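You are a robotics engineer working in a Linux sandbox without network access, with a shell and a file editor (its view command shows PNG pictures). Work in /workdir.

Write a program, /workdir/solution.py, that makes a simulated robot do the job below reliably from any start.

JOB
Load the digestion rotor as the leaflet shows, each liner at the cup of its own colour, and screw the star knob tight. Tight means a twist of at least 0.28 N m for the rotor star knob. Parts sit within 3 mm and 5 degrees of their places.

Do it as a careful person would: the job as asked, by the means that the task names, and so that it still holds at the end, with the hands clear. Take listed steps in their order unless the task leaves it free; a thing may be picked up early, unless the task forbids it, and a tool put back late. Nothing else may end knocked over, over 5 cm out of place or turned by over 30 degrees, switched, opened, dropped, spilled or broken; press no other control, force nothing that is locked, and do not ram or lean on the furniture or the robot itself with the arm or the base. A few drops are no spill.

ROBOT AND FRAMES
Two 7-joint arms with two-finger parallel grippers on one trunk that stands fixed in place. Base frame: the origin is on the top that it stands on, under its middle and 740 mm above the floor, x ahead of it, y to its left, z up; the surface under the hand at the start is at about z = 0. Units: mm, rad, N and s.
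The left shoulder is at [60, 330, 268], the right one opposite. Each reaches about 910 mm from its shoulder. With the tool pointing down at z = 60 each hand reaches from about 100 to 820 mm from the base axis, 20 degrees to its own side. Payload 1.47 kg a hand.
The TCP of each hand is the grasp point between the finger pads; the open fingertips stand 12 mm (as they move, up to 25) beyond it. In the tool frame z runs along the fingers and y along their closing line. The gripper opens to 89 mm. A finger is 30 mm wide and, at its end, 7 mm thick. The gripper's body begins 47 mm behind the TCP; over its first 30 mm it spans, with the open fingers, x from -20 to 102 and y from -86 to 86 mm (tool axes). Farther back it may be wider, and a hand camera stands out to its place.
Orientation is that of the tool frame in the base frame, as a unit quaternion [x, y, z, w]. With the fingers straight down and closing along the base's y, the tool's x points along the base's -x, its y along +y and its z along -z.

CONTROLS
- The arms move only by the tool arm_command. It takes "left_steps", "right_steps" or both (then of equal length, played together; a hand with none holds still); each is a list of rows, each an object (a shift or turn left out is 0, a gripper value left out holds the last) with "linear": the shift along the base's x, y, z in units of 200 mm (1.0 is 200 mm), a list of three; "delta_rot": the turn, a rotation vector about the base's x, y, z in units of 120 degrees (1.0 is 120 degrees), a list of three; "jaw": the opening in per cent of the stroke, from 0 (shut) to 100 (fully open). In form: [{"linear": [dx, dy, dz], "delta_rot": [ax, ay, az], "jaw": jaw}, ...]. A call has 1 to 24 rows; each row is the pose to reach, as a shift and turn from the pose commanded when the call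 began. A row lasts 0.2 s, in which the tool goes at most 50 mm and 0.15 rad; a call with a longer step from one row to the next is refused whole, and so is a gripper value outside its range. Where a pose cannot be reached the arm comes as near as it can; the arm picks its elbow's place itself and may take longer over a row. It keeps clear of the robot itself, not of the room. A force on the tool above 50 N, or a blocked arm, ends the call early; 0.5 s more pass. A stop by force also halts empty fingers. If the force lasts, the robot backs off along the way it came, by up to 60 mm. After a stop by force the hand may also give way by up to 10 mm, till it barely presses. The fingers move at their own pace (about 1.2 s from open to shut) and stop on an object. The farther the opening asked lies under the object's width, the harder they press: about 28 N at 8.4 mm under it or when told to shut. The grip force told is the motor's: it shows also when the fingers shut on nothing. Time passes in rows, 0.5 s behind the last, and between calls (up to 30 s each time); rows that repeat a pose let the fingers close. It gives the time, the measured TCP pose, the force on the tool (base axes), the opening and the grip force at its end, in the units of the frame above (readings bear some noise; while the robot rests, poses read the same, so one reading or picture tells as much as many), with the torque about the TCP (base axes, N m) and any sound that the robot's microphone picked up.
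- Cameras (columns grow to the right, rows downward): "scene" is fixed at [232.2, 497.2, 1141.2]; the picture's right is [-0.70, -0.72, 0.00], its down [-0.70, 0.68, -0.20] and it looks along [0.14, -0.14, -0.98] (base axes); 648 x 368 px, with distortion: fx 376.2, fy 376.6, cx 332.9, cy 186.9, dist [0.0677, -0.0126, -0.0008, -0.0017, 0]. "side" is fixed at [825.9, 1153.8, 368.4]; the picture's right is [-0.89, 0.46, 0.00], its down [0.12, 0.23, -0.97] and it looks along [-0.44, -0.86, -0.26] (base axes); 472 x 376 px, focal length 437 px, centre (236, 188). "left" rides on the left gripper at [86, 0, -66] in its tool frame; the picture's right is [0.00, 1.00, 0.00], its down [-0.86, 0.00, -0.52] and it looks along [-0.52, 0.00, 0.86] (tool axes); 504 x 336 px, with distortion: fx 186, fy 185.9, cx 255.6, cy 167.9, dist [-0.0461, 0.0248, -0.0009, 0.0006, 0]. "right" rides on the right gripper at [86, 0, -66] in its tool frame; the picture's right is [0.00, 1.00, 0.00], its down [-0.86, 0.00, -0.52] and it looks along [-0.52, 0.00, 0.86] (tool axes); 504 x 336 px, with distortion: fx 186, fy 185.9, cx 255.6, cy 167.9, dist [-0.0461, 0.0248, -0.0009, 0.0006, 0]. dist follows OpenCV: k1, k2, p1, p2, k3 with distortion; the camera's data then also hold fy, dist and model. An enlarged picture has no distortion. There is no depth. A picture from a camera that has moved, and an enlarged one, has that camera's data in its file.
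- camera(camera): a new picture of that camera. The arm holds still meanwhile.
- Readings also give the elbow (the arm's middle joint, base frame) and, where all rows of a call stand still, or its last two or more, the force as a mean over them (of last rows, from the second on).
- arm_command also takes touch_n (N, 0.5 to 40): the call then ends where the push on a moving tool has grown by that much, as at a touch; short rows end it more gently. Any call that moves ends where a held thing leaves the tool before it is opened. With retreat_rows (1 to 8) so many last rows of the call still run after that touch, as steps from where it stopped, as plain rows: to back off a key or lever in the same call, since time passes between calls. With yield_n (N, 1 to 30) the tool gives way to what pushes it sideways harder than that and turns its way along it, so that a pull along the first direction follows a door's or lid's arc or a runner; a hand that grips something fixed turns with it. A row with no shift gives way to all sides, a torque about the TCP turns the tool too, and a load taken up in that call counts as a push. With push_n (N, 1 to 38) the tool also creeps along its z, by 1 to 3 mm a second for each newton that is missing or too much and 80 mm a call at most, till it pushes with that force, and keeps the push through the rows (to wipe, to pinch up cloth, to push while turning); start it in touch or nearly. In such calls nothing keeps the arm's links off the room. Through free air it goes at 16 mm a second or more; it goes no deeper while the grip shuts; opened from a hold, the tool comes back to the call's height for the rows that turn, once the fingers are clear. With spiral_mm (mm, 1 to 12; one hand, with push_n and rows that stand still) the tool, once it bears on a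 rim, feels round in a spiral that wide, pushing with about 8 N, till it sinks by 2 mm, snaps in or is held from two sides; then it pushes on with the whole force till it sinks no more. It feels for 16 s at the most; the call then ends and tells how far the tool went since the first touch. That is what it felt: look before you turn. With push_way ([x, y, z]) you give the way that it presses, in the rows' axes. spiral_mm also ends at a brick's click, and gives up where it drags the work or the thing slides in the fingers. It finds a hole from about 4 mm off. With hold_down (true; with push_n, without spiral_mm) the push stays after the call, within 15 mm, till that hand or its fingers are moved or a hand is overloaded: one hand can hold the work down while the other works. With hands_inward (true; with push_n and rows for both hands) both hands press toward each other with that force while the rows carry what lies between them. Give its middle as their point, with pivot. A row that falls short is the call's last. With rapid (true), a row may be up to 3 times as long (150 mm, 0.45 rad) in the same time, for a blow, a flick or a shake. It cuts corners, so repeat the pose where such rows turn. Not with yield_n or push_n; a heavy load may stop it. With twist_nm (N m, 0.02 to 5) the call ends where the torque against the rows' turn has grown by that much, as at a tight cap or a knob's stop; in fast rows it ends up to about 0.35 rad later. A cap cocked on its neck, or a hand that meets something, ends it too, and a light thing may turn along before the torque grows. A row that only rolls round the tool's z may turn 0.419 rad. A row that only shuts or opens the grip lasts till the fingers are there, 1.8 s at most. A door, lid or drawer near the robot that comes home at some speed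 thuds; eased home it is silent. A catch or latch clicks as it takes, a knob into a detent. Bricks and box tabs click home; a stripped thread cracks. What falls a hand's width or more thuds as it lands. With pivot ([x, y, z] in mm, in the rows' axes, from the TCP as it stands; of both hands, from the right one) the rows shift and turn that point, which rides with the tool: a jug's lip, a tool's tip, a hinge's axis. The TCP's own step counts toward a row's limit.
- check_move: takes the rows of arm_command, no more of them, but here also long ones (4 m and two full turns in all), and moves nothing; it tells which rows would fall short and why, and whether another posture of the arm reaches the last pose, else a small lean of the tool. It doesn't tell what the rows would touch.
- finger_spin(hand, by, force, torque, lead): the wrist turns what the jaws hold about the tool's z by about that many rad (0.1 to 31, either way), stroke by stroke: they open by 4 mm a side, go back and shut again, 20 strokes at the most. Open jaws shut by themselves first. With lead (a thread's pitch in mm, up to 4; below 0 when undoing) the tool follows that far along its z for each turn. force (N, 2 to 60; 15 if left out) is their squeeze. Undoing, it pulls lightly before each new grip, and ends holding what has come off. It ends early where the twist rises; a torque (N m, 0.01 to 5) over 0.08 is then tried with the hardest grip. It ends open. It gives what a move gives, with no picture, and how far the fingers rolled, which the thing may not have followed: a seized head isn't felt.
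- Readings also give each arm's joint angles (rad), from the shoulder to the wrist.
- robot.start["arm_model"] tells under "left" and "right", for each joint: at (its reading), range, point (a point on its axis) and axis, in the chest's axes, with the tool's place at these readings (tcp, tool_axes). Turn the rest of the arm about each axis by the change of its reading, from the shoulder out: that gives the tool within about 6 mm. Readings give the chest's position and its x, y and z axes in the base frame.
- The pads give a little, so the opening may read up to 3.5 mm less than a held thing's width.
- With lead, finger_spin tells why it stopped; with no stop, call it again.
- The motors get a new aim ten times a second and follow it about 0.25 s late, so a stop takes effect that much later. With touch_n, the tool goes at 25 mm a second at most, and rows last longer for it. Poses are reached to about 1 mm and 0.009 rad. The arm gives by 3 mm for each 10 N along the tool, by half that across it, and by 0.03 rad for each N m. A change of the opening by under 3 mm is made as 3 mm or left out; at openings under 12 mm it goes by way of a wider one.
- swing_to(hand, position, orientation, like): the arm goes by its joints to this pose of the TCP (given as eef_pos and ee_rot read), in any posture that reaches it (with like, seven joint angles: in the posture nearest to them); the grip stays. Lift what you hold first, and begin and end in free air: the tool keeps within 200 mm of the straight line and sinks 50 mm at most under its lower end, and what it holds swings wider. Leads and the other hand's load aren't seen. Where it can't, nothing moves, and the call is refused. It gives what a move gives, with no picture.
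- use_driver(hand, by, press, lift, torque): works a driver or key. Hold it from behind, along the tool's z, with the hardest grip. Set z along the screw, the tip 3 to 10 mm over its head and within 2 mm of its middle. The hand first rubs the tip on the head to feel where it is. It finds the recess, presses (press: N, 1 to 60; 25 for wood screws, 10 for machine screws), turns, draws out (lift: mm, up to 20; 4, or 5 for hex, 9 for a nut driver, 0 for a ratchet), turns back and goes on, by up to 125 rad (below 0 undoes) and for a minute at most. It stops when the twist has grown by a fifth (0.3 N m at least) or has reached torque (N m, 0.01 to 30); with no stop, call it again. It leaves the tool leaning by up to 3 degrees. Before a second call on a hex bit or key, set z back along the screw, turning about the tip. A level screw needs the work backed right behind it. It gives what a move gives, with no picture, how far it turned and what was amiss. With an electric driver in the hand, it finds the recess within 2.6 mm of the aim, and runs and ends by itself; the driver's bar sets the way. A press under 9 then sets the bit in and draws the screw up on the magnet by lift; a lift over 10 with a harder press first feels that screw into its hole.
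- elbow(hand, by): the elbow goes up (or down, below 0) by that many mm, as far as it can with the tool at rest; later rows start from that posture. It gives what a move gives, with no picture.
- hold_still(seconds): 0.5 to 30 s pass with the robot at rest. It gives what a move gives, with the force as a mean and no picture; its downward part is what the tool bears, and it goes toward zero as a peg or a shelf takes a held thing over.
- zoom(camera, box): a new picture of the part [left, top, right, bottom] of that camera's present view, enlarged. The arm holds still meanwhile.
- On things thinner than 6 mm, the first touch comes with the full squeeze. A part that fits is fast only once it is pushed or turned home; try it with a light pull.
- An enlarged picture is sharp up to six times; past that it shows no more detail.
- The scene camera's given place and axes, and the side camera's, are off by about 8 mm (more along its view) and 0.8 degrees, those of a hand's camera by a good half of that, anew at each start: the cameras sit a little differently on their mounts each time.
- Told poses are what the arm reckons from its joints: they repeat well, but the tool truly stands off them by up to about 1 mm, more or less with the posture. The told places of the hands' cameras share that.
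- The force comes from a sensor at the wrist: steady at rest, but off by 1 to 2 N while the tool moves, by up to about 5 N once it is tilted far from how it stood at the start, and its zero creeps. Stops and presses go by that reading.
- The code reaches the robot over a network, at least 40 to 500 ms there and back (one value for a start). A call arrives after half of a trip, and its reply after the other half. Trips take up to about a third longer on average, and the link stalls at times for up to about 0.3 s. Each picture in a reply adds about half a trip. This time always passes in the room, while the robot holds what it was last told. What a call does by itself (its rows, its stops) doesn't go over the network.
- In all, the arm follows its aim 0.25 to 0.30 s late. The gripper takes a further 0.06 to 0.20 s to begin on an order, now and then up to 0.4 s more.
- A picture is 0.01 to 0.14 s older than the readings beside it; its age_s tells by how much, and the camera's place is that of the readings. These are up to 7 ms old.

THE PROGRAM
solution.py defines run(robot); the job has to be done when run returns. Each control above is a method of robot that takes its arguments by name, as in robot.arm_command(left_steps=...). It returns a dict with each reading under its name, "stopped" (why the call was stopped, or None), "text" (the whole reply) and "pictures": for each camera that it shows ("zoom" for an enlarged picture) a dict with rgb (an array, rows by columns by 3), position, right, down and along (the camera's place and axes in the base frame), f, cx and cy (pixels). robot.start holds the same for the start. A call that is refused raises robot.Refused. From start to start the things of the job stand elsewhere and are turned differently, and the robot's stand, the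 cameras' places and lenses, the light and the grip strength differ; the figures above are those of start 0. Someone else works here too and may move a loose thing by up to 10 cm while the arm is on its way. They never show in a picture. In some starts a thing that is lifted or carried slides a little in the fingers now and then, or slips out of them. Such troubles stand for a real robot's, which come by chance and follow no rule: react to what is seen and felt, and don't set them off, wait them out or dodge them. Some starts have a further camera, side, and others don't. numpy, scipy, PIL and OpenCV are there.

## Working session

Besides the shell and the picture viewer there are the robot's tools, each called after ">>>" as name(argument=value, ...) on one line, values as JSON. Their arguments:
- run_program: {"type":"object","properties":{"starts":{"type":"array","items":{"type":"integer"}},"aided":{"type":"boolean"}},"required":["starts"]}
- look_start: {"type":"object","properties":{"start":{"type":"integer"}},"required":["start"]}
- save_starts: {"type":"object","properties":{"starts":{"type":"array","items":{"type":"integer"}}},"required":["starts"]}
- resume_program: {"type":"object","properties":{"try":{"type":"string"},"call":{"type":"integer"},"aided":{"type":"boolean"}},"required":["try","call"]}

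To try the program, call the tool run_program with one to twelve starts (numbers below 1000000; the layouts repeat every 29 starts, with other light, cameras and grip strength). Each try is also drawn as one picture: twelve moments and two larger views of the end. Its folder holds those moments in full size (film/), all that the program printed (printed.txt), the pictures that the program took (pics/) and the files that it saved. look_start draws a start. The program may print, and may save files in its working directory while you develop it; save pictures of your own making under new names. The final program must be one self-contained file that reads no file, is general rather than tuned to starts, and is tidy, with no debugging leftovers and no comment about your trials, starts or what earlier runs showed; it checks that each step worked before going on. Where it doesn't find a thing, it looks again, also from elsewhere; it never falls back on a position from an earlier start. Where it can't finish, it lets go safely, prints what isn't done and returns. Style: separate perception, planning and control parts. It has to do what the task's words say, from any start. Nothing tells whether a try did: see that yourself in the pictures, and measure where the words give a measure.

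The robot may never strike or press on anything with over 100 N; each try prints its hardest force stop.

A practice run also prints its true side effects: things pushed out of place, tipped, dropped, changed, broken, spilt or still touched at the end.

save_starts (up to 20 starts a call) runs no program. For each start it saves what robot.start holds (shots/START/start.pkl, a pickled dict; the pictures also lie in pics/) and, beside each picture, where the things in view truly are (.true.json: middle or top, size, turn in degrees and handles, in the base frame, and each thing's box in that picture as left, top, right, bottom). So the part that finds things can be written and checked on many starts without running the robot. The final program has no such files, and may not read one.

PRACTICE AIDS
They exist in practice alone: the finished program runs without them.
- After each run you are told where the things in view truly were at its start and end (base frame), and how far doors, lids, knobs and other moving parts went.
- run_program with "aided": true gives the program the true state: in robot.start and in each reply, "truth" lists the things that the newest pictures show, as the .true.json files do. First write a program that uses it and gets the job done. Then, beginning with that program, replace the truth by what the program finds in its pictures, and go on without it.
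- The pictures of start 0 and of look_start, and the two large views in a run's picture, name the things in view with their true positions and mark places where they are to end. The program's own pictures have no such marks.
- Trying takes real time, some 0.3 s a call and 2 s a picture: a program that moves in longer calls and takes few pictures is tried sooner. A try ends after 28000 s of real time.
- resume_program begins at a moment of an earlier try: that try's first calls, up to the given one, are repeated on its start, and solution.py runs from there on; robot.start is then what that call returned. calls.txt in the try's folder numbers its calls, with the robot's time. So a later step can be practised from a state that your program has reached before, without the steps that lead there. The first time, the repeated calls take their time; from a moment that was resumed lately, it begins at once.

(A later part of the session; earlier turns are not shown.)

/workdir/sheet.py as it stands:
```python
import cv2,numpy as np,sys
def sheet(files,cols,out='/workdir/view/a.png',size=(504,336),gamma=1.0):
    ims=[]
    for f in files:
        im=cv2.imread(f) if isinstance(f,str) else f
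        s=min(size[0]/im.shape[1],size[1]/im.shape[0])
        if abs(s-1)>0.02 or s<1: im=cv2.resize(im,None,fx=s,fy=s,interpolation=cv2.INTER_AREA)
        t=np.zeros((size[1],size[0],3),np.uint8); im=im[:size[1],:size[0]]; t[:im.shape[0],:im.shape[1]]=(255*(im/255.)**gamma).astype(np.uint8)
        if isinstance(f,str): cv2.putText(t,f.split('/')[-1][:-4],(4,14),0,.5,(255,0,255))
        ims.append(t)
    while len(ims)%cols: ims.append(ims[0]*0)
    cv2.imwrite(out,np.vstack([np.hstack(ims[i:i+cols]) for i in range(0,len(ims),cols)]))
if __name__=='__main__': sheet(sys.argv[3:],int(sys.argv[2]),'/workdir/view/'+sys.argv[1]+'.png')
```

```bash
cd /workdir && cat src/i_job.py
```

```text
# ======================================================================================
# The job
# ======================================================================================

class Unfinished(Exception):
    """The job can't be carried on."""


class RotorInDoubt(Trouble):
    """The rotor, or what is on it, is not as it was thought to be."""


SEAT_HEIGHTS = {SLEEVE: 14.0, LINER: 14.0, LID: 110.0, CROSS: 123.0, KNOB: 153.0}   # of a seated part's underside
AIMED_TWIST, LEAST_TWIST = 0.43, 0.34   # N m, both with a margin over the 0.28 that is asked
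SUPPORTS = {LINER: SLEEVE, LID: LINER}
GOOD_PLAN = 6.0   # the worth from which no better plan is looked for
HANDY = -10.0     # the worth from which a grip on a fallen part is likely to stand it up
SURE = 0.6   # the outline score from which a thing counts as seen


@dataclass(frozen=True)
class Seat:
    """Where a part belongs: at one of the four cups, or on the spindle."""
    kind: Kind
    cup: int = None
    colour: str = None

    def __str__(self):
        return self.kind.name + (f" at the {self.colour} cup" if self.colour else "")

    @property
    def pose(self):
        """In the rotor's frame."""
        middle = np.zeros(3) if self.cup is None else CUP_CIRCLE * toward(self.cup * np.pi / 2)
        return Pose.standing(*middle[:2], SEAT_HEIGHTS[self.kind])

    @property
    def rim(self):
        """The height at which the part's underside meets what it goes into or over."""
        if self.kind in SUPPORTS:
            return SEAT_HEIGHTS[SUPPORTS[self.kind]] + SUPPORTS[self.kind].height
        return CUP_TOP if self.kind is SLEEVE else SPINDLE_TOP

    @property
    def hover(self):
        """The height at which the part's underside is carried over the rotor."""
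        return max(OVER_ROTOR, self.rim + (55 if self.kind is CROSS else 35))

    def let_go(self, hold):
        """How far over its seat a part is let go: a liner slides the last bit, since fingers can't follow it into its sleeve."""
        if self.kind is not LINER:
            return 0.0
        lowest = hold.inverse().place(hand_skin(GRIPS[LINER].width))[:, 2].min()
        return max(self.rim + 3.0 - self.pose.p[2] - lowest, 0.0)

    def holds(self, part):
        """Whether a part, with its pose in the rotor's frame, sits well within the tolerances."""
        middle = part.kind.height / 2 * UP
        askew = abs(wrap(part.pose.yaw, np.pi / 2)) if part.kind is CROSS else 0.0
        return np.linalg.norm(part.pose.place(middle) - self.pose.place(middle)) < 2.4 and max(part.pose.tilt, askew) < 0.06

    def takes(self, part):
        return part.kind is self.kind and (part.kind is not LINER or part.colour == self.colour)


@dataclass
class Plan:
    """How a part is to be taken."""
    worth: float
    hand: Hand
    part: Thing
    tool: Pose
    width: float    # of the part where it is gripped
    spare: float = PICK_SPARE
    direct: bool = False   # whether this grip can also seat it


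class Bench:
    """What is known of the table, and the looking that keeps it up to date."""

    def __init__(self, robot):
        self.robot = robot
        self.hands = [Hand(robot, side) for side in ("left", "right")]
        self.hand, self.idle = self.hands
        self.rotor = self.leaflet = self.colours = None
        self.doubt = 35.0
        self.loose = []     # parts on the table
        self.lost = []      # parts that are no longer where they were last seen
        self.loaded = {}    # seat: part, with its pose in the rotor's frame
        self.table = []     # spots where parts have stood

    # ---- What is known

    def assembly(self):
        return dict(zip(self.loaded, carried(self.rotor.pose, self.loaded.values())))

    def things(self):
        return [self.rotor, *self.assembly().values(), *self.loose]

    def room(self, other_arm=None):
        """What is in the way of the working arm, or of the idle one if the other arm's shape is given."""
        other_arm = self.idle.shape() if other_arm is None else other_arm
        return Room(self.things() + self.lost + MAST + other_arm, self.leaflet, self.doubt)

    def room_for(self, hand):
        """What will be in a hand's way once it is the working one."""
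        return self.room() if hand is self.hand else self.room(self.hand.arm.shape(self.berths(self.hand)[0]))

    def berths(self, hand):
        other = next(other for other in self.hands if other is not hand)
        return parking_poses(hand.arm, self.room([]), np.linspace(other.arm.shoulder, self.rotor.pose.p, 8))

    def screens(self, but=None):
        """What may hide a thing from the working hand's camera."""
        hand = self.hand
        near = [fingers(hand.tool, hand.gap)] + ([hand.load] if hand.held else [])
        return [thing for thing in self.things() + MAST + hand.shape(0.0)[:2] + near
                if but is None or thing.kind is not but.kind or np.linalg.norm(thing.pose.p - but.pose.p) > 12]

    def free_spots(self, arm, room):
        """Spots of the table to leave a part at, those with much room round them and easy to reach first."""
        spots = np.array([(a + b) / 2 for a, b in itertools.combinations_with_replacement(self.table, 2)]) * [1, 1, 0]
        worth = np.minimum(room.distance(spots + 10 * UP), 90)
        worth -= 0.2 * np.maximum(np.abs(level_distance(spots, arm.shoulder) - 430) - 110, 0) + 0.03 * level_distance(spots, self.rotor.pose.p)
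        chosen = []
        for spot in spots[np.argsort(-worth)]:
            if len(chosen) < 15 and all(level_distance(spot, other) > 50 for other in chosen):
                chosen.append(spot)
        return chosen

    def missing(self):
        """The kinds of which fewer parts are known than the kit has."""
        known = [*self.loose, *self.loaded.values(), *([self.hand.held] if self.hand.held else [])]
        return [kind for kind, count in KIT.items() if sum(part.kind is kind for part in known) < count]

    # ---- The first survey

    def survey(self):
        self.find_rotor_and_leaflet()
        self.hands.sort(key=lambda hand: level_distance(hand.arm.shoulder, self.rotor.pose.p))
        self.take_over(self.hands[0])
        pictures = []
        for picture in self.tour(self.rotor.pose.p, 350.0):
            pictures.append(picture)
            self.look_for_standing(picture)
        leaflet, evidence = refine_leaflet(pictures, self.leaflet)
        if evidence > 0.4:
            self.leaflet, self.doubt = leaflet, 6.0
        self.search()

    def find_rotor_and_leaflet(self):
        pictures = [Picture(self.robot.start["pictures"][name]) for name in ("scene", "left", "right")]
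        for roll in (0.0, 1.6, -1.6, None):
            self.leaflet, evidence = find_leaflet(pictures[-6:])
            centre = self.leaflet.place([0, -150, 0]) if evidence > 0.35 else np.array([350.0, 0, 0])
            pose, self.colours, score = max((find_rotor(picture, centre, 450) for picture in pictures[-3:]),
                                            key=lambda found: found[2])
            if evidence > 0.35 and score > 0.5:
                self.rotor = Thing(ROTOR, pose)
                return
            if roll is not None:
                for hand in self.hands:
                    start = polar(hand.arm, hand.tool)
                    with suppress(Trouble):
                        hand.follow([polar_leg(hand.arm, start, np.array([start[0], 300, 500, roll, 0, 0, 0]))])
                pictures += [Picture(self.robot.camera(camera="scene")["pictures"]["scene"])]
                pictures += [hand.picture() for hand in self.hands]
        raise Unfinished("the rotor and its leaflet were not found")

    def take_over(self, hand):
        """Makes a hand the working one, with the other arm parked."""
        self.hand, self.idle = sorted(self.hands, key=lambda other: other is not hand)
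        for goal in self.berths(self.idle)[:12]:
            with suppress(Trouble):
                self.idle.travel(goal, self.room(hand.shape()))
                break
        if not hand.calibrated:
            self.calibrate()

    def visit(self, spot, height):
        """Takes the hand over a spot with its camera on four sides in turn, yielding at each."""
        rolls = np.array([-2.2, -0.75, 0.75, 2.2]) * (-1 if self.hand.arm.roll(self.hand.tool) > 0 else 1)
        for roll in rolls:
            goal = viewing_pose(self.hand.arm, self.room(), spot, height, roll, self.hand.skin())
            if goal is not None:
                with suppress(Trouble):
                    self.hand.travel(goal, self.room())
                    yield

    def tour(self, spot, height):
        return (self.hand.picture() for _ in self.visit(spot, height))

    def calibrate(self):
        """Finds how the hand's camera sits on its mount, and with that the rotor's true place."""
        for height in (265.0, 310.0, 240.0, 285.0):
            self.hand.mount[:] = 0
            sightings = []
            for _ in self.visit(self.rotor.pose.p, height):
                picture = self.hand.close_up(self.rotor.pose.place(arc(115 if sightings else 140, 12, 16)[0]))
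                rotor = self.sight_rotor(picture, 27.0)
                if rotor is not None:
                    sightings.append((picture, rotor))
                    self.rotor = Thing(ROTOR, Pose.standing(*rotor.pose.p[:2], yaw=rotor.pose.yaw))
            if len(sightings) >= 3:
                rotor, misfit = fit_mount(sightings, self.rotor, self.loaded.values())
                log("calibration", self.hand.side, self.hand.mount[:3] * 1e3, self.hand.mount[3:], misfit, [t.score for _, t in sightings])
                if misfit < 0.45:
                    self.rotor, self.hand.calibrated = rotor, True
                    return
        raise Unfinished("the rotor could not be measured")

    def sight_rotor(self, picture, depth):
        """The rotor as it appears in a picture, from a camera whose distance is in doubt by `depth`; or None."""
        riders = self.loaded.values()
        if riders:
            rotor, colours = find_loaded_rotor(picture, self.rotor, riders, self.colours), self.colours
        else:
            pose, colours, _ = find_rotor(picture, self.rotor.pose.p, 130)
            quarter = colours.index(self.colours[0])
            rotor, colours = Thing(ROTOR, pose @ Pose.standing(0, 0, yaw=quarter * np.pi / 2)), colours[quarter:] + colours[:quarter]
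        rotor = settle_at_any_depth(picture, rotor, carried(rotor.pose, riders), 4.5, depth)
        rotor = fit_pose(picture, rotor, carried(rotor.pose, riders), HELD if depth else STANDING)
        log("sight rotor", rotor.score, rotor.pose.p, rotor.pose.yaw)
        if rotor.score < 0.4:
            return None
        self.colours = colours
        return rotor

    def check_rotor(self):
        """Looks at the rotor from above until it is seen; returns whether it has moved."""
        before = self.rotor.pose
        for _ in self.visit(before.p, 330.0):
            rotor = self.sight_rotor(self.hand.close_up(before.place(arc(200, 12, 16)[0])), 0.0)
            if rotor is not None:
                self.rotor = Thing(ROTOR, Pose.standing(*rotor.pose.p[:2], yaw=rotor.pose.yaw))
                return level_distance(rotor.pose.p, before.p) > 4 or abs(wrap(rotor.pose.yaw - before.yaw)) > 0.05
        raise Unfinished("the rotor is no longer to be seen")

    # ---- Keeping track of the loose parts

    def bare_room(self):
        """What stands on the table and stays there when an arm moves."""
        return replace(self.room(), things=self.things() + MAST + [hand.shape(0.0)[0] for hand in self.hands])

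    def admit(self, picture, part):
        """Counts a part in if a close-up bears it out and it is none of those already known."""
        if part.kind is LINER:
            part.colour = band_colour(picture, part, self.screens())
        known = [*self.loose, *self.assembly().values()]
        named = part.kind is not LINER or part.colour not in [other.colour for other in known] + [None]
        apart = all(np.linalg.norm(part.middle - other.middle) > 24 for other in known)
        log("found", part.kind.name, part.middle, np.degrees(part.pose.tilt), part.score, part.colour, coloured_like(picture, part), apart)
        if part.score > SURE and named and apart and coloured_like(picture, part):
            self.loose.append(part)
            self.lost = [other for other in self.lost if other.kind in self.missing()]
            return True
        return False

    def look_for_standing(self, picture):
        """Adds the missing parts that a wide picture hints at."""
        room = self.bare_room()
        hints = find_parts(picture, self.missing(), self.rotor.pose.p, 640, self.screens(), room.could_stand)
        for hint in [hint for hint in hints if hint.score > 0.35][:20]:
            if hint.kind in self.missing() and room.in_front(hint.top, picture.pose.p):
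                close = self.hand.close_up(thing_skin(hint))
                part = fit_pose(close, settle(close, hint, self.screens(), 7.5, any_yaw=True), self.screens(), STANDING)
                if self.admit(close, part) and not self.lost:
                    self.table.append(part.pose.p)

    def look_for_fallen(self, spot):
        """Adds the lost parts that lie round a spot, on the table or on other things."""
        room, screens = self.bare_room(), self.screens()
        picture = self.hand.close_up(spot * [1, 1, 0] + arc(190.0, 20.0, 16)[0])
        eye = picture.pose.p
        debug_picture(picture, [], [], "search")

        def could_lie(middles):
            return (room.distance(middles, 30.0) > 5) & ~hidden(middles, eye, room.things) & room.in_front(middles, eye)

        for perched, kind in itertools.product((False, True), KIT):
            if not any(part.kind is kind for part in self.lost) or perched and level_distance(spot, self.rotor.pose.p) > 150:
                continue
            search = (self.rotor.pose.p, 120.0, PERCHES) if perched else (spot, 240.0, RESTS[kind])
            for hint in find_fallen(picture, kind, *search, could_lie)[:4]:
                log("fallen?", kind.name, hint.middle, np.degrees(hint.pose.tilt), hint.score)
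                if kind in self.missing():
                    close = self.hand.close_up(thing_skin(hint, 1.3))
                    part = settle_fallen(close, hint, screens, 8.0)
                    debug_picture(close, [part], screens, "fallen")
                    if shown_share(close, part, screens) > 0.5:
                        self.admit(close, part)

    def review(self, picture):
        """Brings the parts that a picture shows well up to date; those that are gone are looked for in it."""
        for part in list(self.loose):
            screens = self.screens(part)
            if picture.scale(part.top) < 0.5 or level_distance(part.top, picture.pose.p) > 260 \
                    or shown_share(picture, part, screens) < (0.7 if part.stands else 0.5):
< truncated lines 301-539 >
...     if room.distance(thing_skin(part), 30.0).min() > 12:
                        tools.append(tool)
                        if self.is_handy(part):
                            return tool
            if tools:
                return tools[0]
        raise Unfinished(f"there is no free spot to set the {hand.held.kind.name} down")

    def is_handy(self, part):
        """Whether one grip would take a part on from there: to its seat or, if it lies, to standing."""
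        if part.upright:
            plan = self.best_plan(self.seat_of(part), [part.shifted(-part.lowest * UP)])
            return plan is not None and plan.direct
        return not part.kind.long or any(worth > HANDY for worth, _ in self.righting_options(self.hand, part))

    def glance_at_held(self):
        """Brings the held part's pose up to date if it can be made out."""
        hand = self.hand
        with suppress(Trouble):
            self.measure_held(hand.close_up(thing_skin(hand.load, 1.5)))
        self.check_grip()

    def set_aside(self):
        """Leaves the held part on the table."""
        bench, hand = self.bench, self.hand
        self.glance_at_held()
        planned = self.set_down_pose()
        place = planned @ hand.held.pose
        log("set down", hand.held.kind.name, place.p, np.degrees(place.tilt), polar(hand.arm, planned))
        with self.trying(planned):
            hand.travel(planned.raised(OVER_PARTS), bench.room())
            self.glance_at_held()
            tool = place @ hand.held.pose.inverse()
            if not tool.is_near(planned, 8.0, 0.06):
                raise Trouble("the part has slid in the fingers")
            hand.check_way(tool)
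            hand.move(tool.raised(30), 25.0)
            hand.feel_down(tool.raised(-15), [tool.p[2]])
        self.check_grip()
        part = hand.load
        log("  down", hand.tool.p - tool.p, hand.read("contact_force"), hand.read("joint angles"))
        hand.release()
        if part.upright:
            bench.loose.append(replace(part, pose=Pose.standing(*part.pose.p[:2], yaw=part.pose.yaw)))
        else:
            bench.lost.append(part)
        hand.move(tool.raised(OVER_PARTS), 30.0)
        bench.search(far=False)

    # ---- Seating a part

    def measure_held(self, picture):
        hand = self.hand
        self.check_grip()
        seen = find_held(picture, hand.load, hand.tool, [fingers(hand.tool, hand.gap)])
        change = hand.held.pose.inverse() @ hand.tool.inverse() @ seen.pose
        log("held", seen.score, "shift", change.p, "turn", Rotation.from_matrix(change.R).as_rotvec(degrees=True), "gap", hand.gap)
        debug_picture(picture, [seen], [fingers(hand.tool, hand.gap)], "held")
        if seen.score < (0.5 if seen.pose.is_near(hand.load.pose, 4.0, 0.1) else SURE):
            raise Trouble("the part in the fingers could not be made out")
        hand.held = replace(hand.held, pose=hand.tool.inverse() @ seen.pose)

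    def measure(self, picture, thing, slack):
        screens = self.bench.screens(thing)
        seen = fit_pose(picture, settle(picture, thing, screens, 4.5), screens, slack)
        log("measure", thing.kind.name, seen.score, "shift", seen.pose.p - thing.pose.p, "top", seen.top - thing.top, "tilt", np.degrees(seen.pose.tilt))
        debug_picture(picture, [seen], screens, "measure")
        if seen.score < 0.35:
            raise RotorInDoubt(f"the {thing.kind.name} is not where it was")
        return seen

    def aim(self, seat, place, whole):
        """Measures the held part and its seat in one picture; returns the part's pose when seated."""
        bench, hand = self.bench, self.hand
        below = replace(seat, kind=SUPPORTS.get(seat.kind))
        support = bench.rotor if whole or below not in bench.loaded else bench.assembly()[below]
        picture = hand.close_up(np.vstack([thing_skin(hand.load), thing_skin(support)]))
        self.measure_held(picture)
        seen = self.measure(picture, support, STANDING if support is bench.rotor else LEANING)
        if support is bench.rotor:
            bench.rotor = replace(seen, pose=Pose.standing(*seen.pose.p, yaw=seen.pose.yaw))
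            middle = bench.rotor.pose.place(seat.pose.p)
        else:
            middle = seen.top + (seat.pose.p[2] - seat.rim) * UP
            ideal = (bench.rotor.pose.place(seat.pose.p) - middle) * [1, 1, 0]
            middle += ideal * min(0.4 / np.linalg.norm(ideal), 1.0)
        yaw = place.yaw - (wrap(place.yaw - bench.rotor.pose.yaw, np.pi / 2) if seat.kind is CROSS else 0)
        return Pose.standing(*middle, yaw=yaw)

    def insert(self, seat):
        bench, hand = self.bench, self.hand
        options = self.put_options(hand, seat, hand.held, hand.width)
        if not options:
            raise Trouble("this grip can't seat the part")
        if seat.kind is KNOB:
            options.sort(key=lambda option: -min(hand.arm.roll(option[1]), 2.1) - min(option[0], 8))
        tool = options[0][1]
        self.tried.append(tool)
        log("put", seat, options[0][0], polar(hand.arm, tool))
        place = tool @ hand.held.pose
        hand.travel(tool.raised(seat.hover - place.p[2]), bench.room())
        place = self.aim(seat, place, whole=True)
        hover = min(seat.hover, seat.rim + (55 if seat.kind is CROSS else 35)) - place.p[2]
        for _ in range(3):
            hand.move(place.raised(hover) @ hand.held.pose.inverse(), 25.0)
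            place = self.aim(seat, place, whole=False)
            log("  off", hand.load.pose.p - place.p, np.degrees(hand.load.pose.tilt), hand.read("joint angles"))
            if level_distance(hand.load.pose.p, place.p) < 1.5 and hand.load.pose.tilt < 0.03:
                break
        tool = place @ hand.held.pose.inverse()
        hand.check_way(tool.raised(seat.let_go(hand.held.pose)))
        rim = tool.p[2] + seat.rim - seat.pose.p[2]
        hand.move(tool.raised(rim - tool.p[2] + 8), 15.0)
        edges = [rim, tool.p[2]] + {CROSS: [tool.p[2] + 15], KNOB: [rim - 5]}.get(seat.kind, [])
        free = THREAD_LENGTH if seat.kind is KNOB else seat.let_go(hand.held.pose)
        for touch in (4.0, 7.0, 10.0):
            touched = hand.feel_down(tool.raised(free - (0.0 if seat.kind is LINER and free > 2 else 5.0)), edges, touch)
            self.check_grip()
            if hand.tool.p[2] < tool.p[2] + free + 1.5 or hand.read("contact_force")[2] > 6:
                break
        if seat.kind is KNOB:
            hand.twist(max(free_turns(hand.arm, bench.room(), hand.tool)[1] * KNOB_STEP, -4.5), push_n=5.0)
        short = hand.tool.p[2] - tool.p[2] - free
        log("  down", touched, "short", short, hand.tool.p - tool.p, hand.read("contact_force"), hand.gap)
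        if short > (1.5 if seat.kind is KNOB else 4.0):
            hand.move(hand.tool.raised(hover - free - short), 10.0)
            raise Trouble(f"the part stopped {short:.0f} mm short of its seat")
        if not touched and not free:
            hand.move(hand.tool.raised(hover - short), 10.0)
            raise RotorInDoubt("the part did not meet its seat")
        pose = hand.load.pose.raised(-free if seat.kind is LINER else 0.0)
        bench.loaded[seat] = replace(hand.held, pose=bench.rotor.pose.inverse() @ pose)
        hand.release()
        hand.move(hand.tool.raised(max(70.0, OVER_ROTOR + 25 - hand.tool.p[2])), 20.0)

    def sight(self, seat):
        """Measures a loaded part from where the hand is or, failing that, from other sides."""
        bench, hand = self.bench, self.hand
        for _ in itertools.chain([None], bench.visit(bench.assembly()[seat].pose.p, 265.0)):
            part = bench.assembly()[seat]
            with suppress(Trouble):
                picture = hand.close_up(thing_skin(part))
                seen = self.measure_knob(picture, part) if seat.kind is KNOB else self.measure(picture, part, LEANING)
                log("  coloured", coloured_like(picture, seen))
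                if seen.score > 0.75 or seen.score > 0.5 and coloured_like(picture, seen):
                    bench.loaded[seat] = replace(seen, pose=bench.rotor.pose.inverse() @ seen.pose)
                    return seen
        return None

    def inspect(self, seat):
        """Checks that a part sits in its place, and takes it out again if not."""
        bench, hand = self.bench, self.hand
        part = self.sight(seat)
        if part is None:
            bench.lost.append(bench.assembly()[seat])
            del bench.loaded[seat]
            raise Trouble("the part is not in its seat")
        log("  seated", seat, bench.loaded[seat].pose.p - seat.pose.p, np.degrees(part.pose.tilt))
        if seat.kind is KNOB or seat.holds(bench.loaded[seat]):
            return
        room = bench.room().cleared(part.pose.p, SLEEVE, LINER, part.kind)
        for lean in np.radians(LEANS):
            for _, tool in pick_poses(hand.arm, room, part, lean, GRIPS[part.kind].depths[-1])[:1]:
                rise = seat.hover - part.pose.p[2]
                hand.set_gap(GRIPS[part.kind].width + RELEASE_SPARE)
                hand.travel(tool.raised(rise), bench.room())
                self.grip(part, tool, GRIPS[part.kind].width)
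                del bench.loaded[seat]
                hand.move(tool.raised(rise), 8.0)
                raise Trouble("the part sat off its place")
        raise Unfinished(f"the {seat} sits off its place")

    # ---- The knob

    def measure_knob(self, picture, knob):
        """The knob on the spindle, at any height of the thread and any turn."""
        screens = self.bench.screens(knob)
        guesses = [replace(knob, pose=Pose.standing(*knob.pose.p[:2], SEAT_HEIGHTS[KNOB] + height))
                   for height in np.arange(0, THREAD_LENGTH + 1, 1.5)]
        seen = max((settle(picture, guess, screens, 1.0, any_yaw=True) for guess in guesses), key=lambda thing: thing.score)
        seen = fit_pose(picture, replace(seen, pose=Pose(np.append(knob.pose.p[:2], seen.pose.p[2]), seen.pose.R)), screens, ON_SPINDLE)
        log("measure knob", seen.score, seen.pose.p - knob.pose.p, seen.pose.p[2], seen.pose.yaw)
        debug_picture(picture, [seen], screens, "knob")
        if seen.score < 0.35:
            raise Trouble("the knob could not be made out")
        return seen

    def tighten(self):
        """Runs the knob down its thread, stroke by stroke, and tightens it; returns the twist."""
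        bench, hand, seat = self.bench, self.hand, Seat(KNOB)
        knob = self.sight(seat)
        if knob is None:
            self.checked.discard(seat)
            raise Trouble("the knob is not to be seen on the spindle")
        room = bench.room().cleared(knob.pose.p, KNOB)
        grips = pick_poses(hand.arm, room, knob, 0.0, 13.0, rise=70.0)
        if not grips:
            raise Unfinished("the knob is out of the hand's reach")
        wrench = Wrench(hand, grips[0][1], *free_turns(hand.arm, room, grips[0][1]))
        log("wrench", wrench.stroke, knob.pose.p[2])
        hand.set_gap(GRIPS[KNOB].width + PICK_SPARE)
        hand.travel(wrench.tool.raised(70), bench.room())
        hand.move(wrench.tool.raised(25), 25.0)
        if hand.feel_down(wrench.tool, touch=5.0):
            raise Trouble("the fingers met something on the way down")
        twist, left = 0.0, knob.pose.p[2] - seat.pose.p[2]
        for _ in range(80):
            if wrench.run(slowly=left - wrench.sunk < 2.0):
                twist = wrench.tighten(AIMED_TWIST)
            if twist >= LEAST_TWIST or wrench.sunk > left + 4.0:
                break
        hand.set_gap(GRIPS[KNOB].width + PICK_SPARE)
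        hand.move(hand.tool.raised(70), 20.0)
        if twist < LEAST_TWIST:
            raise Trouble("the knob did not come tight")
        if self.sight(seat) is None or abs(bench.loaded[seat].pose.p[2] - seat.pose.p[2]) > 2.4:
            raise Trouble("the knob is tight but not down on the cross")
        return twist

    # ---- After trouble

    def recover(self, seat, rotor_in_doubt):
        """Gets the hand back into free air, and the knowledge of the table up to date."""
        bench, hand = self.bench, self.hand
        if hand.held and not hand.grips:
            part, hand.held = hand.load, None
            log("lost at", part.pose.p, hand.gap)
            if level_distance(part.pose.p, bench.rotor.pose.p) < 150:
                self.doubt_last_step()
            if seat and seat.takes(part) and level_distance(part.pose.p, bench.rotor.pose.place(seat.pose.p)) < 12:
                bench.loaded[seat] = replace(part, pose=seat.pose)
            else:
                bench.lost.append(replace(part, pose=Pose.standing(*part.pose.p[:2])))
        self.back_off()
        bench.review(hand.picture())
        if rotor_in_doubt and bench.check_rotor():
            self.doubt_last_step()
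        if hand.held is None:
            bench.search(far=False)

    def doubt_last_step(self):
        """Has the parts that lie uppermost on the rotor inspected again."""
        kinds = [seat.kind for seat in self.bench.loaded]
        self.checked = {seat for seat in self.checked if seat.kind is not kinds[-1]}

    def back_off(self):
        """Opens empty fingers, and lifts the hand over the parts on the table."""
        hand = self.hand
        if hand.held is None:
            hand.set_gap(max(hand.gap + 3, hand.width + RELEASE_SPARE))
        lowest = hand.tool.place(hand.skin())[:, 2].min()
        with suppress(Trouble):
            if lowest < OVER_PARTS:
                hand.move(hand.tool.raised(OVER_PARTS - lowest), 20.0)

    # ---- The end

    def outstanding(self):
        """The steps that are not done."""
        if self.bench.rotor is None:
            return ["everything"]
        return [str(seat) for seat in self.seats() if seat not in self.checked] + ["tightening the knob"]

    def stand_back(self):
        """Sets down what is still held, and takes the hand well clear of the things."""
        hand = self.hand
        for _ in range(3):
            if hand.held and hand.grips:
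                with suppress(Trouble, Unfinished):
                    self.back_off()
                    self.set_aside()
        with suppress(Trouble):
            if hand.held and hand.grips:
                hand.feel_down(hand.tool.raised(-hand.load.lowest - 5))
                hand.release()
            hand.held = None
            self.back_off()
            hand.move(hand.tool.raised(max(OVER_ROTOR + 120 - hand.tool.p[2], 0)))


def run(robot):
    loader = Loader(Bench(robot))
    try:
        loader.bench.survey()
        log("parts", [(part.kind.name, part.colour, part.pose.p.round()[:2].tolist()) for part in loader.bench.loose], loader.bench.missing())
        loader.work()
        print(f"The rotor is loaded and the knob tightened to {loader.twist:.2f} N m.")
    except (Trouble, Unfinished) as reason:
        print(f"Stopped because {reason}. Not done: {', '.join(loader.outstanding())}.")
    loader.stand_back()
```

```bash
cd /workdir && sed -n 296,545p src/i_job.py
```

```text
        """Brings the parts that a picture shows well up to date; those that are gone are looked for in it."""
        for part in list(self.loose):
            screens = self.screens(part)
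            if picture.scale(part.top) < 0.5 or level_distance(part.top, picture.pose.p) > 260 \
                    or shown_share(picture, part, screens) < (0.7 if part.stands else 0.5):
                continue
            if part.stands:
                view, seen = picture, fit_pose(picture, settle(picture, part, screens, 6.0), screens, STANDING)
                seen.pose = Pose.standing(*seen.pose.p[:2], yaw=seen.pose.yaw)
            else:
                view = self.hand.close_up(thing_skin(part, 1.3))
                seen = settle_fallen(view, part, screens, 8.0)
                log("review fallen", seen.kind.name, seen.middle, seen.middle - part.middle, np.degrees(seen.pose.tilt), seen.score)
                debug_picture(view, [seen], screens, "review")
            if seen.score > 0.7 or seen.score > (0.35 if part.stands else 0.5) and coloured_like(view, seen):
                part.pose, part.score = seen.pose, seen.score
            else:
                log("gone", part.kind.name, part.pose.p, seen.score)
                self.loose.remove(part)
                self.lost.append(part)
        if self.missing():
            self.look_for_standing(picture)

    def search(self, far=True):
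        """Looks round the spots where parts were lost and then, if `far`, all over the table, until all parts are known."""
        ring = self.rotor.pose.p + 300 * toward(self.leaflet.yaw + np.radians([0, 180, -60, -120]))
        for spot in [part.pose.p for part in self.lost] + ([self.rotor.pose.p, *ring] if far else []):
            if not self.missing():
                return
            for picture in self.tour(spot, 320.0):
                self.review(picture)
                if self.lost:
                    self.look_for_fallen(spot)
                if not self.missing():
                    return


class Loader:
    """The steps of the leaflet."""
    TRIES = 10

    def __init__(self, bench):
        self.bench = bench
        self.checked = set()   # seats whose parts were seen to sit well
        self.tried = []        # tool poses that the present step has used
        self.twist = None      # of the knob, once it is tight

    @property
    def hand(self):
        return self.bench.hand

    def seats(self):
        """All seats in the leaflet's order; within a step, the cup that is most hemmed in by the robot comes first."""
        bench = self.bench
        cups = sorted(enumerate(bench.colours), key=lambda cup: level_distance(
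            bench.rotor.pose.place(Seat(SLEEVE, *cup).pose.p), bench.hands[0].arm.shoulder))
        return [Seat(kind, *cup) for kind in (SLEEVE, LINER, LID) for cup in cups] + [Seat(CROSS), Seat(KNOB)]

    def work(self):
        """Goes through the steps in their order, trying again after any trouble."""
        troubles = Counter()
        while self.twist is None:
            seat = next((seat for seat in self.seats() if seat not in self.checked), None)
            try:
                if seat is None:
                    self.twist = self.tighten()
                else:
                    self.load(seat)
            except Trouble as trouble:
                print(f"{seat or 'tightening'}: {trouble}")
                troubles[seat] += 1
                if troubles[seat] == self.TRIES:
                    raise Unfinished(f"{self.TRIES} tries at one step failed")
                with suppress(Trouble):
                    self.recover(seat, isinstance(trouble, RotorInDoubt))

    def load(self, seat):
        if self.hand.held and not (seat.takes(self.hand.held) and self.put_options(self.hand, seat, self.hand.held, self.hand.width)):
            self.set_aside()
        if seat not in self.bench.loaded:
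            if self.hand.held is None:
                self.fetch(seat)
            self.insert(seat)
        self.inspect(seat)
        self.checked.add(seat)
        self.tried.clear()

    @contextmanager
    def trying(self, tool):
        """Notes a tool pose that leads to trouble."""
        try:
            yield
        except Trouble:
            self.tried.append(tool)
            raise

    def untried_first(self, options):
        """Ranks (worth, tool pose) pairs anew, so that a second try differs from the first."""
        ranked = [(worth - 8 * sum(tool.is_near(other, 15.0, 0.15) for other in self.tried), tool) for worth, tool in options]
        return sorted(ranked, key=lambda option: -option[0])

    # ---- Taking a part

    def put_options(self, hand, seat, held, width, room=None):
        """Tool poses at which a hand seats a part held in this way, best first."""
        rotor, let_go = self.bench.rotor.pose, seat.let_go(held.pose)
        if -held.pose.R[2, 2] < np.cos(0.15 if seat.kind is KNOB else 0.65) or let_go > 32:
            return []
        place = rotor @ seat.pose.raised(let_go)
        outward = None if seat.cup is None else heading(place.p - rotor.p)
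        room = (room or self.bench.room()).cleared(place.p, SLEEVE, LINER)
        turns = QUARTER_TURNS if seat.kind is CROSS else ANY_TURN
        return self.untried_first(put_poses(hand.arm, room, held.pose, width + RELEASE_SPARE, place, turns,
                                            seat.hover - place.p[2], outward))

    def plans(self, hand, seat, parts):
        """Ways for a hand to take one of these standing parts for a seat."""
        plans, room, grip = [], self.bench.room_for(hand), GRIPS[seat.kind]
        styles = [(12 * abs(lean) + 9 * grip.depths.index(depth), lean, depth) for lean in np.radians(LEANS) for depth in grip.depths]
        for cost, lean, depth in sorted(styles, key=lambda style: style[0]):
            if any(plan.worth > max(11 - cost, 0) for plan in plans):
                break
            for part in parts:
                picks = self.untried_first(pick_poses(hand.arm, room, part, lean, depth))
                for worth, tool in picks[:3 if part.kind is CROSS else 1]:
                    puts = self.put_options(hand, seat, held_by(tool, part), grip.width, room)
                    worth = (min(worth, puts[0][0]) if puts else worth - 45) - cost - 4 * self.bench.hands.index(hand)
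                    plans.append(Plan(worth, hand, part, tool, grip.width, direct=bool(puts)))
        return plans

    def best_plan(self, seat, parts):
        """The best way to take one of these standing parts, with the arm nearer to the rotor if that does well; or None."""
        plans = []
        for hand in self.bench.hands:
            if not any(plan.worth > GOOD_PLAN for plan in plans):
                plans += self.plans(hand, seat, parts)
        return max(plans, key=lambda plan: plan.worth, default=None)

    def righting_options(self, hand, part, spare=PICK_SPARE):
        room = self.bench.room_for(hand)
        return self.untried_first(righting_poses(hand.arm, room, part, spare, self.bench.free_spots(hand.arm, room)))

    def righting_plan(self):
        """The best way to take a part that has fallen, or has landed on something; or None."""
        fallen, plans = [part for part in self.bench.loose if not part.stands], []
        for part in fallen:
            if part.upright and (plan := self.best_plan(self.seat_of(part), [part])):
                return replace(plan, direct=False)
        for hand, spare, part in itertools.product(self.bench.hands, (PICK_SPARE, 7.0), fallen):
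            if not part.upright and not any(plan.worth > HANDY for plan in plans):
                cost = 6 * self.bench.hands.index(hand) + 0.5 * (PICK_SPARE - spare)
                plans += [Plan(worth - cost, hand, part, tool, GRIPS[part.kind].girth, spare)
                          for worth, tool in self.righting_options(hand, part, spare)[:1]]
        return max(plans, key=lambda plan: plan.worth, default=None)

    def clearing_plan(self, parts):
        """A way to take away the standing part that is nearest to one of these; or None."""
        def nearness(other):
            return min(distance_to(part, thing_skin(other)).min() for part in parts)

        for other in sorted((other for other in self.bench.loose if other.stands and other not in parts), key=nearness):
            plan = self.best_plan(self.seat_of(other), [other]) if nearness(other) < 70 else None
            if plan is not None:
                return replace(plan, direct=False)
        return None

    def seat_of(self, part):
        return next(seat for seat in self.seats() if seat.takes(part) and seat not in self.bench.loaded)

    def fetch(self, seat):
        """Takes a part for a seat. Before that it stands up what has fallen, and moves what is in the way or badly placed."""
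        bench = self.bench
        for _ in range(10):
            if not any(map(seat.takes, bench.loose)):
                bench.search()
            parts = list(filter(seat.takes, bench.loose))
            if not parts:
                raise Unfinished(f"no part was found for the {seat}")
            plan = self.righting_plan() or self.best_plan(seat, [part for part in parts if part.stands]) or self.clearing_plan(parts)
            if plan is None:
                raise Unfinished(f"the part for the {seat} is out of reach")
            log("choice", plan.hand.side, plan.worth, plan.direct)
            if plan.hand is not self.hand:
                bench.take_over(plan.hand)
            self.pick(plan)
            if plan.direct:
                return
            self.set_aside()
        raise Trouble("no grip was found that can seat the part")

    def pick(self, plan):
        bench, hand, part = self.bench, self.hand, plan.part
        planned, gap = replace(part), plan.width + plan.spare
        hand.set_gap(gap)
        with self.trying(plan.tool):
            hand.travel(plan.tool.raised(OVER_PARTS), bench.room())
        bench.review(hand.picture())
        if part not in bench.loose:
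            raise Trouble("the part is no longer where it was")
        if planned.upright and part.upright:
            tools = [plan.tool.shifted(part.pose.p - planned.pose.p) if not part.kind.period else part.pose @ planned.pose.inverse() @ plan.tool]
            options = best_descents(hand.arm, bench.room().without(part), tools, gap, OVER_PARTS)
        else:
            options = [] if planned.upright else self.righting_options(hand, part, plan.spare)
        if not options:
            raise Trouble("the way down to the part is not free")
        tool = max(options, key=lambda option: option[0] + 4 * option[1].is_near(plan.tool, 15.0, 0.15))[1]
        log("pick", part.kind.name, part.colour, part.pose.p, "moved", part.middle - planned.middle, part.score, polar(hand.arm, tool))
        with self.trying(tool):
            if not tool.is_near(plan.tool, 15.0, 0.15):
                hand.travel(tool.raised(OVER_PARTS), bench.room())
            self.grip(part, tool, plan.width)
            bench.loose.remove(part)
            hand.follow([straight(hand.tool, tool.raised(12), 6.0), straight(tool.raised(12), tool.raised(OVER_PARTS), 30.0)])
        self.check_grip()

    def grip(self, part, tool, width):
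        """Comes down on a part from straight above and closes on it."""
        hand = self.hand
        hand.check_way(tool)
        hand.move(tool.raised(hand.tool.p[2] - tool.p[2]))
        if hand.feel_down(tool, touch=5.0) and hand.tool.p[2] > tool.p[2] + 2.0:
            raise Trouble("the fingers met something on the way down")
        hand.close_on(width)
        held = held_by(hand.tool, part)
        hand.held = held.shifted(held.middle * [0, -1, 0])

    def check_grip(self):
        if not self.hand.grips:
            raise Trouble("the part has left the fingers")

    # ---- Setting a part down

    def set_down_pose(self):
        """A tool pose that leaves the held part on the table, as upright as may be, where a good grip is to be had if it can."""
        hand, room = self.hand, self.bench.room()
        gap, spots = hand.width + RELEASE_SPARE, self.bench.free_spots(hand.arm, room)
        for tilt, rest in rests_of(hand.held, gap):
            lying, tools = tilt > 1.3, []
            for spot in spots:
                options = put_poses(hand.arm, room, rest.inverse(), gap, Pose.standing(*spot), ANY_TURN[::4 if lying else 1], OVER_PARTS)
                for _, tool in self.untried_first(options)[:6 if lying else 1]:
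                    part = carried(tool, [hand.held])[0]
                    if room.distance(thing_skin(part), 30.0).min() > 12:
                        tools.append(tool)
                        if self.is_handy(part):
                            return tool
            if tools:
                return tools[0]
        raise Unfinished(f"there is no free spot to set the {hand.held.kind.name} down")
```

```bash
cd /workdir && cat m8.py; cd runs/023_start19 && cat printed.txt | head -40; python3 ../../sheet.py a 3 s300.jpg s200.jpg s192.jpg s185.jpg s175.jpg s165.jpg s150.jpg s120.jpg s078.jpg
```

```text
def run(robot):
    b = revive(robot, 19); h = b.hands[0]
    print(h.tool.p, h.gap)
    goal = Pose(np.append(h.tool.p[:2] + [1.2, 0.1], 35.0), h.tool.R)
    for z in (122, 80, 50, 35, 25, 15, 8, 0):
        h.feel_down(goal.raised(z), touch=5.0)
        p = h.picture(); cv2.imwrite("s%03d.jpg" % (200 - z), p.rgb[..., ::-1]); print(z, h.tool.p - goal.p, h.read("contact_force"), h.gap)
    h.set_gap(30); p = h.picture(); cv2.imwrite("s300.jpg", p.rgb[..., ::-1]); print(h.gap, h.read("contact_force"))
[422.8 380.4 156.6] 54.5
122 [ -1.2  -0.1 121.6] [ 0.1 -0.1 -0.2] 54.5
80 [-0.1 -0.3 80. ] [ 0.2  0.3 -0.4] 54.5
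50 [ 0.2 -0.1 49.9] [-0.1  0.5 -0.4] 54.5
35 [ 0.3  0.2 34.9] [ 0.   0.4 -0.5] 54.5
25 [-0.1 -0.3 25. ] [ 0.3  0.  -0.1] 54.5
15 [ 0.1  0.1 15.4] [ 0.   0.1 -0.4] 54.5
8 [0.1 0.1 7.3] [ 0.   0.2 -0.4] 54.5
0 [-0.5 -0.7  0.4] [ 0.1  0.5 -0.2] 54.5
42.0 [0.5 0.4 1.2]
```

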